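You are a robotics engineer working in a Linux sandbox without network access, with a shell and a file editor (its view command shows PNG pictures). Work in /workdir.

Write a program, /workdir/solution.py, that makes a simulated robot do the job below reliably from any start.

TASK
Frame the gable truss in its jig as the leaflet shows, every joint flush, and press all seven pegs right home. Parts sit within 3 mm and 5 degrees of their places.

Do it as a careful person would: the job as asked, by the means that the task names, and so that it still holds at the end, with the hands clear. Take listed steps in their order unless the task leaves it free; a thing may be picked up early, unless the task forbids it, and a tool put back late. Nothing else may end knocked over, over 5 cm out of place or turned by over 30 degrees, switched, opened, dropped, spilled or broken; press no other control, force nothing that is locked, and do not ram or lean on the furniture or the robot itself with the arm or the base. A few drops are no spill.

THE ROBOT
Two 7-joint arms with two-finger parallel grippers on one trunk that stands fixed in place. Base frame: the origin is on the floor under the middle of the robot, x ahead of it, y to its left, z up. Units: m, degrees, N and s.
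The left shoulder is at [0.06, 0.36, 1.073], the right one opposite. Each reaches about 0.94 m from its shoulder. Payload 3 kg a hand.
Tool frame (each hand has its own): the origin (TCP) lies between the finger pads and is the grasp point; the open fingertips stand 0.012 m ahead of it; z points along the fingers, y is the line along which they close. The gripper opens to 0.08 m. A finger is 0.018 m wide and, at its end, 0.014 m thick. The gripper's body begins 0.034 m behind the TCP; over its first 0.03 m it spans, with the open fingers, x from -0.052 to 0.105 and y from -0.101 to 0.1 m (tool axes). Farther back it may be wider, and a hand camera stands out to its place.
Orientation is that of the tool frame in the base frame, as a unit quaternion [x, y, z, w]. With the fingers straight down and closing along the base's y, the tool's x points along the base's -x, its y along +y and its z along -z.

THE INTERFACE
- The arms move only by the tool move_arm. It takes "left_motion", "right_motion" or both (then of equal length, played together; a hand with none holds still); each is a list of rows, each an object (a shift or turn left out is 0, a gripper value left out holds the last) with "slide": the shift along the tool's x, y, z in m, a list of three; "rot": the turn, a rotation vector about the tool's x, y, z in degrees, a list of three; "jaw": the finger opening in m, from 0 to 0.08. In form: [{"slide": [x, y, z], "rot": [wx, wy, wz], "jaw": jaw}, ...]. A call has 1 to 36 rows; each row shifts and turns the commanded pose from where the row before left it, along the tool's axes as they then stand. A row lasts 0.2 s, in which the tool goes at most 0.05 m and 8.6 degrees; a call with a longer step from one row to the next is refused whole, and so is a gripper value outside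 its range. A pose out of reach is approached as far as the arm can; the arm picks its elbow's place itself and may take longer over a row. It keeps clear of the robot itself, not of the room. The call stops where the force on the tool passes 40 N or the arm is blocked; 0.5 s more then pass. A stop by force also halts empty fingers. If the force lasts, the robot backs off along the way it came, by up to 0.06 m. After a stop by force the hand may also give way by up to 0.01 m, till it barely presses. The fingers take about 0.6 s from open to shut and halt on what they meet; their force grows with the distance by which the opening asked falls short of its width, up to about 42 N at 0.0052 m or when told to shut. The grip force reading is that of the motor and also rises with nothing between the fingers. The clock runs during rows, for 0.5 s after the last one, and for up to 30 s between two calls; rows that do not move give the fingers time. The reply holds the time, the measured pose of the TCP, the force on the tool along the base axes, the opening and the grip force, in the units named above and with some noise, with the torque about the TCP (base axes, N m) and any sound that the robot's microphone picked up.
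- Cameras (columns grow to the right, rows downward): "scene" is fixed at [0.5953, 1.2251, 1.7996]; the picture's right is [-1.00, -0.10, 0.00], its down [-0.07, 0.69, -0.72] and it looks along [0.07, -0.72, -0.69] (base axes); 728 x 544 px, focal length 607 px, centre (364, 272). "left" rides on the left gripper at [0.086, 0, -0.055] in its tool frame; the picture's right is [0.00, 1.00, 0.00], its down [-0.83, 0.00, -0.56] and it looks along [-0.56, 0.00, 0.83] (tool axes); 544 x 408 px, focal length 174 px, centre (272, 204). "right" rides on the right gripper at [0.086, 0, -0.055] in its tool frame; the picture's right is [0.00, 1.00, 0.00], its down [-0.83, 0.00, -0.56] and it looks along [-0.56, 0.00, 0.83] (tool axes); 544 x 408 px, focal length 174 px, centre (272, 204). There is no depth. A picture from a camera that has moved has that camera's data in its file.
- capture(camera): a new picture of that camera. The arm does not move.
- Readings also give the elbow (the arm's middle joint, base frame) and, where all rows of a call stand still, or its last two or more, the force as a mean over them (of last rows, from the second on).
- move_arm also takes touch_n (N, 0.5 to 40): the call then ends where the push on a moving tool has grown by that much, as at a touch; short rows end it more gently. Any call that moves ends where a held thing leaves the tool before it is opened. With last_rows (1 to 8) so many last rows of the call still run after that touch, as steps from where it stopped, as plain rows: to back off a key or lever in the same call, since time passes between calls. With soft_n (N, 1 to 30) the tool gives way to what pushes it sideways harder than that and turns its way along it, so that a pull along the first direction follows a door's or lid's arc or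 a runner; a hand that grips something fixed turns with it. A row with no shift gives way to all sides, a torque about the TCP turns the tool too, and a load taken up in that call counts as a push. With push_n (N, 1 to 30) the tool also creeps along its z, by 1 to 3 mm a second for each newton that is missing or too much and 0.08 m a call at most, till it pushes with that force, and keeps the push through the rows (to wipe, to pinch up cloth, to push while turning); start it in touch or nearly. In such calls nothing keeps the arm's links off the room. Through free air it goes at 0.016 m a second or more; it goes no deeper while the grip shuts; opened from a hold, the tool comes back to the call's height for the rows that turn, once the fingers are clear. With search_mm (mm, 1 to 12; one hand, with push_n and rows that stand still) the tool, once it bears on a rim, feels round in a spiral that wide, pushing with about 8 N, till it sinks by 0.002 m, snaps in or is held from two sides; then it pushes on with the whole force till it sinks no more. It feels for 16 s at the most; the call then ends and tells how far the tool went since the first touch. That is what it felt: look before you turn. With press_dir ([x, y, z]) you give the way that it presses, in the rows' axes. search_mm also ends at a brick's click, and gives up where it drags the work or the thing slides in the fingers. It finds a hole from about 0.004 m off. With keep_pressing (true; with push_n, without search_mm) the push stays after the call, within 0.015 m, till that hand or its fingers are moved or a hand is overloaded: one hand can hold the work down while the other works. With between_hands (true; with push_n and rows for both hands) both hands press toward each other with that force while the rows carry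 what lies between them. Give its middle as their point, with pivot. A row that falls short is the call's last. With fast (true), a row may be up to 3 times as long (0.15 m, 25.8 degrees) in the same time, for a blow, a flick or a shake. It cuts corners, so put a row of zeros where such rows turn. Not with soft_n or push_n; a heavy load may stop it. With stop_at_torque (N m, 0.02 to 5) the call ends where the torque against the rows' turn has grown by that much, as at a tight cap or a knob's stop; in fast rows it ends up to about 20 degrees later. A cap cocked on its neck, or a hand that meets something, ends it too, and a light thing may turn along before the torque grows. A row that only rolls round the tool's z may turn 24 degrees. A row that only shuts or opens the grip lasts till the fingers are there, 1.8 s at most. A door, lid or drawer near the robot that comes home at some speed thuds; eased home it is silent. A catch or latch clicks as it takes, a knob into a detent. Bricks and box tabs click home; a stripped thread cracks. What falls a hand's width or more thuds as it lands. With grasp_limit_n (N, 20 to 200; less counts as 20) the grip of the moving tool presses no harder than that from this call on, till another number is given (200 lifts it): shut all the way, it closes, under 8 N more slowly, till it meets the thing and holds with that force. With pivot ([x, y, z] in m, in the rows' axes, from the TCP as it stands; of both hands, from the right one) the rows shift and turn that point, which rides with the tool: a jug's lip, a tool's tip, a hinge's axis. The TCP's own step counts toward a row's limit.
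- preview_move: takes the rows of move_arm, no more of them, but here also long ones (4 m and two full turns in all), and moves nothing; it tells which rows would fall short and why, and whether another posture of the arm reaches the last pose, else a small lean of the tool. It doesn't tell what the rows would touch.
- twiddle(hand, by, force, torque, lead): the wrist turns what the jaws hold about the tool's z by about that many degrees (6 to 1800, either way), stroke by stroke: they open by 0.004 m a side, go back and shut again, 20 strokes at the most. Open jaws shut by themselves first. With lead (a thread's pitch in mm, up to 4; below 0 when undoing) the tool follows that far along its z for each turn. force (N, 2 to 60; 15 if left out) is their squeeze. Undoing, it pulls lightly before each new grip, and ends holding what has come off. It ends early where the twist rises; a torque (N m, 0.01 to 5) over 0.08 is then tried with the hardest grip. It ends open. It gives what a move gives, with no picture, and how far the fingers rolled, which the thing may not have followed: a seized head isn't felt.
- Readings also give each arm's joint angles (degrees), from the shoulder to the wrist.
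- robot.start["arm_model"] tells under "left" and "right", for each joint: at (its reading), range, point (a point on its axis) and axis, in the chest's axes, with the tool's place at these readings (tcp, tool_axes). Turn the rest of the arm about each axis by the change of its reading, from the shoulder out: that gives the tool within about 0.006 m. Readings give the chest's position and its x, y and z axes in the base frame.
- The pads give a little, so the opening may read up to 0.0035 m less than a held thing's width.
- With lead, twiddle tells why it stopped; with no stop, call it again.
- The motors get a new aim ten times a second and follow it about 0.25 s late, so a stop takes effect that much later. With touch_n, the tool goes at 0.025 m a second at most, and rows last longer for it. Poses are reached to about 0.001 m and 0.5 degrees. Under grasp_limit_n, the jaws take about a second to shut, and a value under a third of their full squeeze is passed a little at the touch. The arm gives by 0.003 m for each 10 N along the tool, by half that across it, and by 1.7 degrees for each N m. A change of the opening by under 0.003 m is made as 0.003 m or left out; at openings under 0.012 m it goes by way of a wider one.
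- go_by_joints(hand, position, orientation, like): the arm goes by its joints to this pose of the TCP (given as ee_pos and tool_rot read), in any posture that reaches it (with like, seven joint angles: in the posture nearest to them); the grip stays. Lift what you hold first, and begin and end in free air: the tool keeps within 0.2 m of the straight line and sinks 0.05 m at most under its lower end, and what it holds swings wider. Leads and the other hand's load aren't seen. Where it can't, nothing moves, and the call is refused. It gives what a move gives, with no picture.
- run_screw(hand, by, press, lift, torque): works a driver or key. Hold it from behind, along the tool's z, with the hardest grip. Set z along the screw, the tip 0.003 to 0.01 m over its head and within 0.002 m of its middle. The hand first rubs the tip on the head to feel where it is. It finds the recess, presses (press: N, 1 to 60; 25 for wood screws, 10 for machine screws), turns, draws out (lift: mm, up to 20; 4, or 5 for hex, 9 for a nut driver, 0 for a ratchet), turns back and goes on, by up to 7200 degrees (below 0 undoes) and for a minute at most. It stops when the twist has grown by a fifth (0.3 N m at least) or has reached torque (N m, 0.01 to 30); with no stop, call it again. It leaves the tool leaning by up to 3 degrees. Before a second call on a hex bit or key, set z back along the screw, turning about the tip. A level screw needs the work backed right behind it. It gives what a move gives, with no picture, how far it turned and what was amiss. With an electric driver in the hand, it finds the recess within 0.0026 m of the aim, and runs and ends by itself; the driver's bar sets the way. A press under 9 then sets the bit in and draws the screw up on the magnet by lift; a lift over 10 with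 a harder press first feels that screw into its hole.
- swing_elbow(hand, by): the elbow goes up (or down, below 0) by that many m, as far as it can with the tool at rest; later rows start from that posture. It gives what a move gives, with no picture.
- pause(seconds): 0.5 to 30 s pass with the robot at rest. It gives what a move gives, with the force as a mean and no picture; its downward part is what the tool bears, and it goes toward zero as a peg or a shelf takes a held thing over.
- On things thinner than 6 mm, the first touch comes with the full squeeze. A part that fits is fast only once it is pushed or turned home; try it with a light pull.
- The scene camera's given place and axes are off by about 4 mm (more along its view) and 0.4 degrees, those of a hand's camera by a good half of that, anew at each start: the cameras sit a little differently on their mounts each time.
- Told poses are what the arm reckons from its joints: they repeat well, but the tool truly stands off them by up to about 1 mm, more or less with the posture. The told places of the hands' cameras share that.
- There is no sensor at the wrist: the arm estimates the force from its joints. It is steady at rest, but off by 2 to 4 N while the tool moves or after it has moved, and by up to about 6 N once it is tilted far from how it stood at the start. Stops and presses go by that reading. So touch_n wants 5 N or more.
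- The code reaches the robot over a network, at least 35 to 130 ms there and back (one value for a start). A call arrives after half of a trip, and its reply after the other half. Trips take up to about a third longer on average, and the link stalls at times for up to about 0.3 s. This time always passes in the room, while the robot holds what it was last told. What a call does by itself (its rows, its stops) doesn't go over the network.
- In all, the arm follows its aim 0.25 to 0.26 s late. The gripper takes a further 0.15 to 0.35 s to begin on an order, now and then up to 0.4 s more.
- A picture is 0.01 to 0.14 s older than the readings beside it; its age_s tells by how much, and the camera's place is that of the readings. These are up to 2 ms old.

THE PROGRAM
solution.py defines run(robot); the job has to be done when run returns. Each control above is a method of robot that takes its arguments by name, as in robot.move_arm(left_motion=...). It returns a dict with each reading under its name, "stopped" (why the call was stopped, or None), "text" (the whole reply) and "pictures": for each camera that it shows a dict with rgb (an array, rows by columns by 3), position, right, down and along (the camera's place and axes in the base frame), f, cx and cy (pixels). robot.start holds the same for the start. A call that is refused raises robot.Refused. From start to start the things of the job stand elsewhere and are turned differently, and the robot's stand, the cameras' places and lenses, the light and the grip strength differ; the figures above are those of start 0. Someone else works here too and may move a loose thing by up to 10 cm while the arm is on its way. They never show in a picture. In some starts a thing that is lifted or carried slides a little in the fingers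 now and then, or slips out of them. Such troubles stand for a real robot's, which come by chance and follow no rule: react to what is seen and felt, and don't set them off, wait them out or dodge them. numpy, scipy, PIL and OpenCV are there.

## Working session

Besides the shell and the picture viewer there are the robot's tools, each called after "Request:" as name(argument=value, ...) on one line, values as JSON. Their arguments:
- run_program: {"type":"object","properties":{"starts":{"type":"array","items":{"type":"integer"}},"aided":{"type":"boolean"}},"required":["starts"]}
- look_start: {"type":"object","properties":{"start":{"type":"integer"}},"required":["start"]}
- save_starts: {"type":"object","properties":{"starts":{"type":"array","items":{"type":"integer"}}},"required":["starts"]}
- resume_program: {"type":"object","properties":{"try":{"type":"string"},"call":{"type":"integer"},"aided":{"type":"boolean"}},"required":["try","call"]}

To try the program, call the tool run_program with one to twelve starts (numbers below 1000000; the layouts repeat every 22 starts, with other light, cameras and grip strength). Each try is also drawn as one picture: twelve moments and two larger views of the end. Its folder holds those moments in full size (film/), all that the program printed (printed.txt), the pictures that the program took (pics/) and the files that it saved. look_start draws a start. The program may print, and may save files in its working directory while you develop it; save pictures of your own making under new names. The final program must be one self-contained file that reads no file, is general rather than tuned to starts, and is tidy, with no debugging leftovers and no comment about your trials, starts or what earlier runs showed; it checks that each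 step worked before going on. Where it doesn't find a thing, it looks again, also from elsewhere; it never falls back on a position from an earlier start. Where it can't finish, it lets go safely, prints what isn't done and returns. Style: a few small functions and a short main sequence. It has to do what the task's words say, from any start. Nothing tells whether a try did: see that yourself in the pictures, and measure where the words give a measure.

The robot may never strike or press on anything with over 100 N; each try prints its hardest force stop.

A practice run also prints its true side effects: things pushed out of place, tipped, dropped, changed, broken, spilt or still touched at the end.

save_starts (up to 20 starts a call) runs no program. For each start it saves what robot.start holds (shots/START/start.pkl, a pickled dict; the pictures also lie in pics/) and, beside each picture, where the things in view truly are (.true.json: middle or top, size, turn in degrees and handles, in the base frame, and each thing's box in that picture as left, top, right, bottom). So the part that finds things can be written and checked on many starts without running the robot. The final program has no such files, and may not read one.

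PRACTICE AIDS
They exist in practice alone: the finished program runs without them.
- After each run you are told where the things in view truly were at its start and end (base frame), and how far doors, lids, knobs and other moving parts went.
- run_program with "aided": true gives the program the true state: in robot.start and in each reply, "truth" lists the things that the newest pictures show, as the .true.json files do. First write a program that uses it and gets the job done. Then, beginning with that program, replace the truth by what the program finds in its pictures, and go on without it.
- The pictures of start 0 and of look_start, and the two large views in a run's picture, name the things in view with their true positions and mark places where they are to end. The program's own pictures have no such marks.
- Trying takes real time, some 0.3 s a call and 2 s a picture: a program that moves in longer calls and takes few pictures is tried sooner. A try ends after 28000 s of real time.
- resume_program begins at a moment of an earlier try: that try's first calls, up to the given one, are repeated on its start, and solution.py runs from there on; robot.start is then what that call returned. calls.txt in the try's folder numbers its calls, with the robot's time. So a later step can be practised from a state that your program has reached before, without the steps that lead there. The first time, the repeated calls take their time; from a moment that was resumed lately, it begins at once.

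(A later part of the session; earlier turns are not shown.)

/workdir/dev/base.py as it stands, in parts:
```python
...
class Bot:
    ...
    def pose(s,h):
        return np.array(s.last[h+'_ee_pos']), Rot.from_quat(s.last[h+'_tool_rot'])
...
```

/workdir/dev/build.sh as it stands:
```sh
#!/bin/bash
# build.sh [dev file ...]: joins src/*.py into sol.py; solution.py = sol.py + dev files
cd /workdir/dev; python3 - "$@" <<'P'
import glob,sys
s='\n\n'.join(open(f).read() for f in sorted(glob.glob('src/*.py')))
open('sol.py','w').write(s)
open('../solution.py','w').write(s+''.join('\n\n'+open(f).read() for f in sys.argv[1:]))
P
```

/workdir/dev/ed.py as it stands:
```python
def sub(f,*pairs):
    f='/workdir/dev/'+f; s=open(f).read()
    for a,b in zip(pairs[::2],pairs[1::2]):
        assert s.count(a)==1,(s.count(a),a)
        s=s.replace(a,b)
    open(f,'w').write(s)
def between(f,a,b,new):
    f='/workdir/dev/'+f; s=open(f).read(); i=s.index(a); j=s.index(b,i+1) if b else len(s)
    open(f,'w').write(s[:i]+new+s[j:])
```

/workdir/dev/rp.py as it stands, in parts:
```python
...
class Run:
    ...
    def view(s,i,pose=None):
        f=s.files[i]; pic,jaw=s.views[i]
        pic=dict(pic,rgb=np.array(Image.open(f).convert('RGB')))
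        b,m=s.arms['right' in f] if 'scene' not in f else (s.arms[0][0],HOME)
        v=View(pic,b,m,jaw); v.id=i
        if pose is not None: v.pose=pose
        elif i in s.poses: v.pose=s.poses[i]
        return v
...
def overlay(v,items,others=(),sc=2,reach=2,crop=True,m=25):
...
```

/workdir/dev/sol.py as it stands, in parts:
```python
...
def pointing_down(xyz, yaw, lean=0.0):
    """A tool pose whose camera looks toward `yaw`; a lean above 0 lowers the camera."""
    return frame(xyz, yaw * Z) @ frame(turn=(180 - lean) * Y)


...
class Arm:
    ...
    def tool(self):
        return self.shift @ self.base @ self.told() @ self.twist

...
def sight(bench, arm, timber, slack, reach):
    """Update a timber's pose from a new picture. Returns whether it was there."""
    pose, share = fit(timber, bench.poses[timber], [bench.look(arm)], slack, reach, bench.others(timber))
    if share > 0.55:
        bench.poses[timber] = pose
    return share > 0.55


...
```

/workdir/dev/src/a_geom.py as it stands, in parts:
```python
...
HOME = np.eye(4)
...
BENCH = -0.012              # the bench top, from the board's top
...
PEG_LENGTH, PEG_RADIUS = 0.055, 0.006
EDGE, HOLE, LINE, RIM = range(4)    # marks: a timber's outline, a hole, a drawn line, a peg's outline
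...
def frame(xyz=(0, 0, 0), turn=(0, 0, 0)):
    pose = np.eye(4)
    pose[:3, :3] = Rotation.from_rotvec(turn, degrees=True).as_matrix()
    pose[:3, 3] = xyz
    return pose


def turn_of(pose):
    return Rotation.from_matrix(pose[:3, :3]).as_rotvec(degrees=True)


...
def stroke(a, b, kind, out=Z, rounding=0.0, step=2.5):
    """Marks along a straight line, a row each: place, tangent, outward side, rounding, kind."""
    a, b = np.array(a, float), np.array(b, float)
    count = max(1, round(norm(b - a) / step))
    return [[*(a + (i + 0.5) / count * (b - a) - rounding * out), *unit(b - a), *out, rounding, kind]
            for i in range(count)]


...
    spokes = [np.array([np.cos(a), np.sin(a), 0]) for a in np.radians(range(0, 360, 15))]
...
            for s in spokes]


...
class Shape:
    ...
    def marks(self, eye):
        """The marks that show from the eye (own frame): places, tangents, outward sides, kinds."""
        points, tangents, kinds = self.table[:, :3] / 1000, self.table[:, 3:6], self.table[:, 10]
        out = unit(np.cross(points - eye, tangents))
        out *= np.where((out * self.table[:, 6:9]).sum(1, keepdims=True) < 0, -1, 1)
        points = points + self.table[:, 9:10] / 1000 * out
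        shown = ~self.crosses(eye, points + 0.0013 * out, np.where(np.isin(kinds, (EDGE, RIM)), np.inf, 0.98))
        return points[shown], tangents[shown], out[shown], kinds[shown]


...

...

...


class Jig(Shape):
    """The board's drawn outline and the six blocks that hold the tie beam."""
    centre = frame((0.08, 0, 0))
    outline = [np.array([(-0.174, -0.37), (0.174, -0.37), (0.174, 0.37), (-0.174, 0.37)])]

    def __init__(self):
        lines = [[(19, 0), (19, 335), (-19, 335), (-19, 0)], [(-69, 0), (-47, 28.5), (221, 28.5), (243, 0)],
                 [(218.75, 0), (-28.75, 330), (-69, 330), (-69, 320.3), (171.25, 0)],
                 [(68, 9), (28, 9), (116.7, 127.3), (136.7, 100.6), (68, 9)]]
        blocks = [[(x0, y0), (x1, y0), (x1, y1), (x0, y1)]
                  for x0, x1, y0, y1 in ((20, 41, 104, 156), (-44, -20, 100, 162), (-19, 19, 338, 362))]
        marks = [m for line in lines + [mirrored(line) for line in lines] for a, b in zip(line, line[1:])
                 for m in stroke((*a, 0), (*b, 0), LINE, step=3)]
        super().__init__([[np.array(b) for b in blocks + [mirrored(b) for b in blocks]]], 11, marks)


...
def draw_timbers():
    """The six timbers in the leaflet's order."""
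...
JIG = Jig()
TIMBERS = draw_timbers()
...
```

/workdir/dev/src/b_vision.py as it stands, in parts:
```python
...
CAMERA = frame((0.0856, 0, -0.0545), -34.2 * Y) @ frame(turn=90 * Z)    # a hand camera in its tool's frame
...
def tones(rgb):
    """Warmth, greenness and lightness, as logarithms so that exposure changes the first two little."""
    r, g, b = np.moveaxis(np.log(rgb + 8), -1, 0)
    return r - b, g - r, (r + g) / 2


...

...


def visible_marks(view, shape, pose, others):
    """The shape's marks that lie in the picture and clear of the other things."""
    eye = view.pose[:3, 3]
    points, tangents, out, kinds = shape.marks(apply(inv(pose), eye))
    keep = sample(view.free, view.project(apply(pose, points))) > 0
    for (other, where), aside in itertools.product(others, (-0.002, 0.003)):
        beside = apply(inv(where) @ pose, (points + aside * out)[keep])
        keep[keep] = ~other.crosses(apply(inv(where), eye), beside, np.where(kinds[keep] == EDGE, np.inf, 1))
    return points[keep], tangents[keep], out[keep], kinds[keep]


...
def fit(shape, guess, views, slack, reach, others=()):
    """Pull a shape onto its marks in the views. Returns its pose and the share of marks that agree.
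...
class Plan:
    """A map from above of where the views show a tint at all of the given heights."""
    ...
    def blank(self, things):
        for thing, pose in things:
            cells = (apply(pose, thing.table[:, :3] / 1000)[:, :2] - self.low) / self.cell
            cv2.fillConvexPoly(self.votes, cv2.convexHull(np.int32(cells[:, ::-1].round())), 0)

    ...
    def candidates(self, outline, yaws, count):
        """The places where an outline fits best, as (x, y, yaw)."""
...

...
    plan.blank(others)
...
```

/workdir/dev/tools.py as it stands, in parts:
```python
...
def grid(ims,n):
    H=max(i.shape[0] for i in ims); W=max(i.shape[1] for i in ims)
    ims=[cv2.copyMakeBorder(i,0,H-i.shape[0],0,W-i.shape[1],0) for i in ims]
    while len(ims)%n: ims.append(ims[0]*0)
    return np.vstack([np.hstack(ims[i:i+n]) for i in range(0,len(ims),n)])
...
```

View /tmp/o.png

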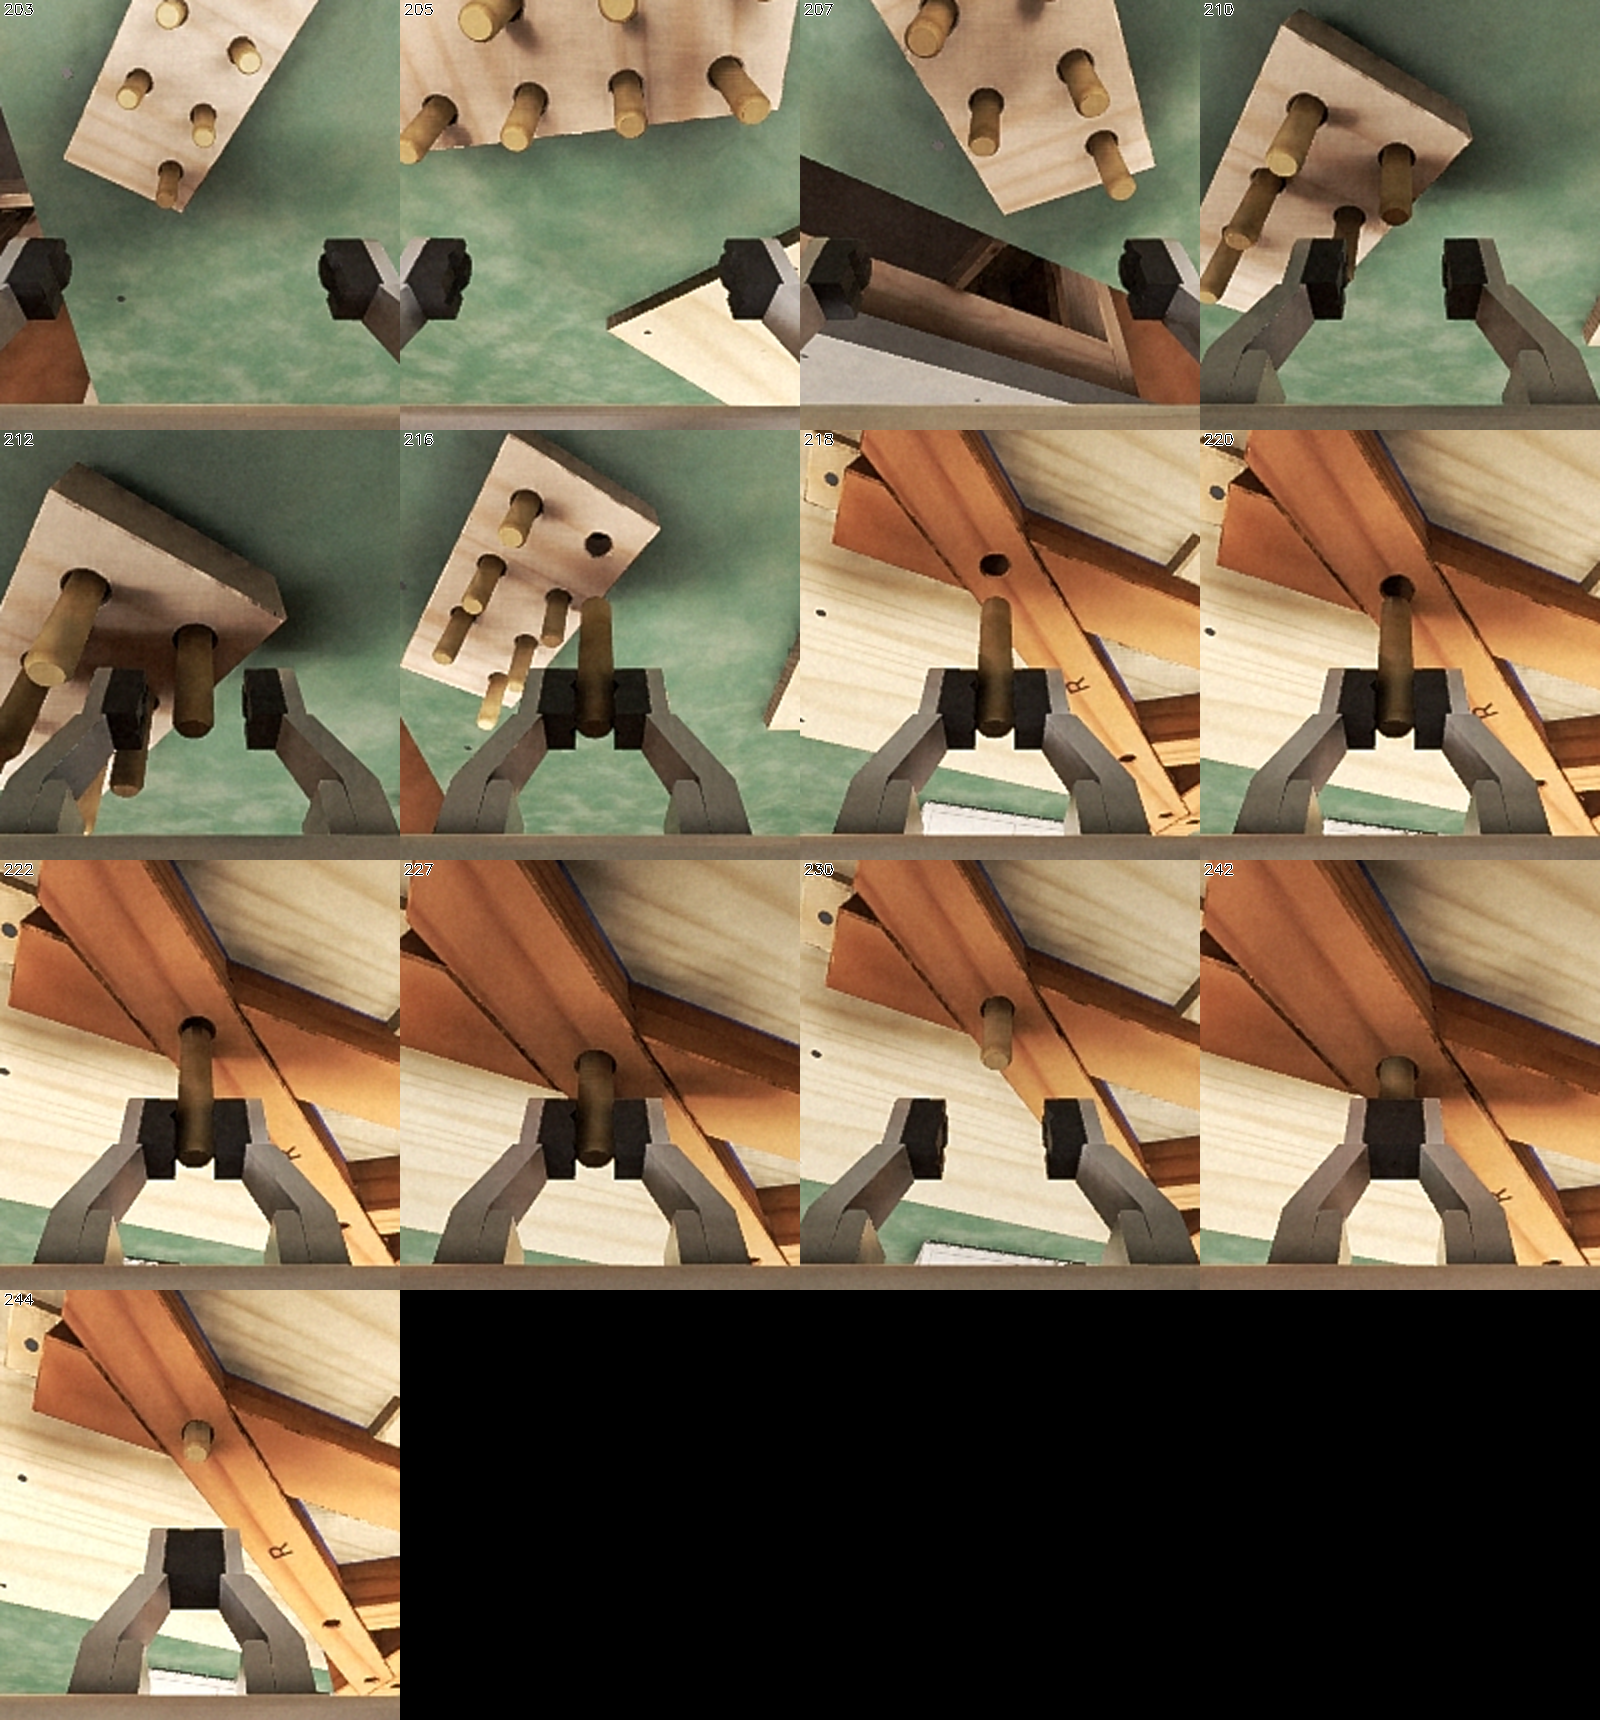

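```bash
cd /workdir/dev; python3 - <<'E'
from ed import *
sub('src/a_geom.py',
'''def circle(centre, radius, kind):
    spokes = [np.array([np.cos(a), np.sin(a), 0]) for a in np.radians(range(0, 360, 15))]
    return [[*(centre + radius * s), *np.cross(Z, s), *-s, 0, kind] for s in spokes]
''','''def circle(centre, radius, kind, facing=0, rounding=0.0):
    """Marks round a hole, or round a peg's end that faces up (1) or down (-1)."""
    spokes = [np.array([np.cos(a), np.sin(a), 0]) for a in np.radians(range(0, 360, 15))]
    return [[*(centre + radius * s), *np.cross(Z, s), *(s + facing * Z if facing else -s), rounding, kind]
            for s in spokes]
''',
"np.where(kinds == EDGE, np.inf, 0.98))","np.where(np.isin(kinds, (EDGE, RIM)), np.inf, 0.98))",
'''class Jig(Shape):''','''class Peg(Shape):
    """A peg standing on its origin, of which the lowest `sunk` mm are out of sight."""
    name, width, centre = "peg", 2 * PEG_RADIUS, frame((0, 0, PEG_LENGTH - 0.005))

    def __init__(self, sunk=0):
        disc = np.array(circle(0 * Z, 6, RIM))[:, :2]
        marks = [m for s in (X, -X) for m in stroke(6 * s + (sunk + 2) * Z, 6 * s + 53 * Z, RIM, s, 6)]
        marks += circle(53 * Z, 4, RIM, 1, 2) + ([] if sunk else circle(2 * Z, 4, RIM, -1, 2))
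        super().__init__([[disc]], 55, marks)
        self.outline = [disc / 1000]


class Jig(Shape):''',
"TIMBERS = draw_timbers()\n","TIMBERS = draw_timbers()\nSTANDING_PEG = Peg(sunk=22)\n")
open('src/b_vision.py','a').write('''

def find_standing_pegs(views, others):
    """The poses of the pegs that stand upright on the bench or in their block."""
    plan = Plan(views, peg_tint, [0.02, 0.031, 0.042], (-0.3, -0.9), (0.45, 0.9), 0.002)
    plan.blank(others)
    fits = [fit(STANDING_PEG, frame((x, y, BENCH + 0.008)), views, (4, 4, 3, 1, 1, 0.01), 3, others)
            for x, y, _ in plan.candidates(STANDING_PEG.outline, [0], 16)]
    return [pose for pose, share in fits if share > 0.7]
''')
sub('src/b_vision.py',"def visible_marks(",'''def peg_tint(rgb):
    warm, green, _ = tones(rgb)
    return np.clip((warm + green - 0.36) / 0.08, -1, 1)


def visible_marks(''')
E
./build.sh dbg.py; cat > t8.py <<'E'
from rp import *
import time
r=Run(10); oth=[(t,HOME) for t in TIMBERS]; ims=[]
for rr,ids,oth in [(r,(203,205,207),oth),(r,(203,207),oth),(Run(9),(3,5,23),[])]:
    vs=[rr.view(i) for i in ids]; t0=time.time()
    plan = Plan(vs, peg_tint, [0.02, 0.031, 0.042], (-0.3, -0.9), (0.45, 0.9), 0.002); plan.blank(oth)
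    ims.append(cv2.cvtColor(np.uint8((plan.votes[::-1,::-1]+1)*127),cv2.COLOR_GRAY2BGR)[:,450:])
    ps=[]
    for x,y,_ in plan.candidates(STANDING_PEG.outline, [0], 16):
        p,s=fit(STANDING_PEG, frame((x, y, BENCH + 0.008)), vs, (4, 4, 3, 1, 1, 0.01), 3, oth); print(round(x,3),round(y,3),'%.2f'%s,p[:3,3]*1000,turn_of(p)); 
        if s>.6: ps.append(p)
    print(time.time()-t0)
    ims.append(overlay(vs[0],[(STANDING_PEG,p) for p in ps],sc=3)[:450,:450])
P=Peg()
for i in (216,218,220,222):
    v=r.view(i); tool=v.pose@inv(CAMERA@r.arms[1][1]); g=tool@inv(frame((0,0,.052))@pointing_down((0,0,0),0))
    p,s=fit(P,g,[v],(3,1,3,.7,4,.01),7); print(i,s,(inv(g)@p)[:3,3]*1000,turn_of(inv(g)@p)); ims.append(overlay(v,[(P,p)],sc=4,m=15))
for i,f in ((210,(.0614,-.5165,-.004)),(212,(.0614,-.5165,-.004)),(230,(-.001,-.262,.017)),(244,(-.001,-.262,0))):
    v=r.view(i); p,s=fit(STANDING_PEG,frame(f),[v],(3,3,.5,1,1,.01),7,[(t,HOME) for t in TIMBERS]); print(i,s,p[:3,3]*1000,turn_of(p)); ims.append(overlay(v,[(STANDING_PEG,p)],sc=4,m=15))
cv2.imwrite('/tmp/o.png',grid([grid(ims[:6],3),grid(ims[6:],8)],1)[:1350])
E
python3 t8.py
```

```text
0.17 -0.588 0.90 [ 168.8 -587.1   -4.4] [-0.1 -0.1 -0. ]
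0.11 -0.598 0.93 [ 110.6 -598.1   -5. ] [0.1 0.  0. ]
0.134 -0.564 0.90 [ 133.3 -563.5   -4.7] [0.1 0.2 0. ]
0.098 -0.54 0.78 [  97.5 -540.1   -5.7] [-0.5  0.4 -0. ]
0.074 -0.574 0.87 [  74.8 -574.4   -5.1] [0.5 0.2 0. ]
0.212 -0.684 0.66 [ 213.8 -685.6  -10.3] [-0.1  0.  -0. ]
0.276 -0.684 0.50 [ 278.  -686.7   -1.7] [ 0.  -0.1  0. ]
0.04 -0.552 0.85 [  39.6 -551.2   -4.6] [-0.  -0.3  0. ]
0.016 -0.344 0.37 [  15.5 -344.7   -4.1] [-0.   0.1  0. ]
0.336 -0.732 0.58 [ 334.6 -732.    -5.7] [-0.1  0.1 -0. ]
0.35 -0.7 0.11 [ 349.4 -701.8   -3.7] [ 0. -0. -0.]
0.062 -0.518 0.86 [  62.3 -516.6   -4.9] [-0.4 -0.  -0. ]
0.318 -0.688 0.16 [ 318.1 -687.3   -4. ] [ 0.1 -0.   0. ]
-0.022 -0.358 0.66 [ -24.1 -361.4   -6.9] [-0.1  0.1 -0. ]
0.314 -0.714 0.64 [ 315.8 -717.1    1.8] [-0.  0.  0.]
0.028 -0.29 0.35 [  27.3 -289.3   -2.8] [-0. -0. -0.]
0.5249249935150146
0.168 -0.586 0.90 [ 169.1 -587.2   -4.8] [ 0.  -0.1 -0. ]
0.132 -0.564 0.95 [ 133.5 -563.7   -4.6] [-0.1  0.  -0. ]
0.11 -0.598 0.94 [ 111.  -598.9   -6. ] [ 0.  -0.1 -0. ]
0.098 -0.54 0.71 [  97.2 -539.8   -2.7] [0.2 0.1 0. ]
0.074 -0.574 0.89 [  75.1 -573.8   -2.8] [0.2 0.2 0. ]
0.336 -0.732 0.58 [ 334.6 -732.    -5.7] [-0.1  0.1 -0. ]
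0.35 -0.688 0.58 [ 348.6 -680.2   -8.6] [ 0.1 -0.   0. ]
0.26 -0.674 0.60 [ 262.3 -674.1   -2. ] [ 0. -0.  0.]
0.318 -0.688 0.07 [ 316.9 -688.7   -4.6] [ 0. -0.  0.]
0.314 -0.714 0.64 [ 315.8 -717.1    1.8] [-0.  0.  0.]
0.04 -0.552 0.81 [  39.8 -551.1   -4.6] [ 0.1 -0.2 -0. ]
0.062 -0.518 0.81 [  62.1 -516.6   -6. ] [-0.4  0.1  0. ]
0.214 -0.684 0.87 [ 212.2 -682.    -7.9] [ 0.  -0.1  0. ]
0.238 -0.438 0.00 [ 238. -438.   -4.] [0. 0. 0.]
0.016 -0.34 0.00 [  15.6 -340.1   -4. ] [-0.  0.  0.]
0.426 -0.638 0.00 [ 426. -638.   -4.] [0. 0. 0.]
0.3183329105377197
-0.178 0.438 0.54 [-179.6  438.6   -4.3] [ 0.  -0.1  0. ]
-0.174 0.56 0.62 [-176.5  563.6   -5. ] [ 0.1 -0.2  0. ]
-0.164 0.372 0.51 [-166.1  367.8   -2.7] [-0.   0.1 -0. ]
0.288 0.46 0.47 [285.8 459.3  -4.7] [-0.1  0.  -0. ]
-0.108 0.488 0.60 [-112.2  483.9   -3.3] [-0.1  0.1 -0. ]
-0.07 -0.436 0.24 [ -72.  -436.3   -4.1] [ 0.  -0.2  0. ]
0.202 0.476 0.50 [204.6 477.   -3.4] [ 0.1 -0.   0. ]
0.258 0.47 0.53 [264.9 470.4  -1.3] [ 0.1 -0.1  0. ]
-0.18 -0.43 0.60 [-181.8 -428.3   -4.7] [ 0.2 -0.1 -0. ]
0.036 -0.548 0.65 [  35.7 -549.    -4.1] [ 0.  0. -0.]
-0.164 -0.482 0.46 [-167.6 -479.2   -4.9] [ 0.2 -0.  -0. ]
0.28 0.744 0.44 [282.2 741.3  -2.8] [ 0. -0.  0.]
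0.07 -0.572 0.72 [  69.5 -572.    -1.7] [-0.  0.  0.]
0.204 0.566 0.36 [204.4 568.2  -4.3] [-0.  0.  0.]
-0.07 0.608 0.46 [-63.7 601.2  -1.5] [ 0.1 -0.1 -0. ]
-0.046 0.598 0.78 [-45.2 598.9  -4.1] [ 0.2 -0.2  0. ]
0.30058813095092773
216 1.0 [ 0.8 -0.  -1.8] [ 0.  -1.5  0. ]
218 1.0 [ 1.2  0.  -2.2] [ 0.1 -1.4  0. ]
220 0.9761904761904762 [ 1.1  0.  -2.1] [ 0.  -1.5  0. ]
222 0.7906976744186046 [-5.4  0.3 -0.9] [ 0.2  4.  -0. ]
210 0.925 [  60.8 -516.    -4.1] [ 0.3 -0.1  0. ]
212 0.9743589743589743 [  60.8 -516.1   -4.2] [ 0.  -0.1 -0. ]
230 0.975 [  -1.6 -262.2   17. ] [0.4 0.1 0. ]
244 0.5714285714285714 [   6.3 -259.     0.2] [0.1 0.  0. ]
```

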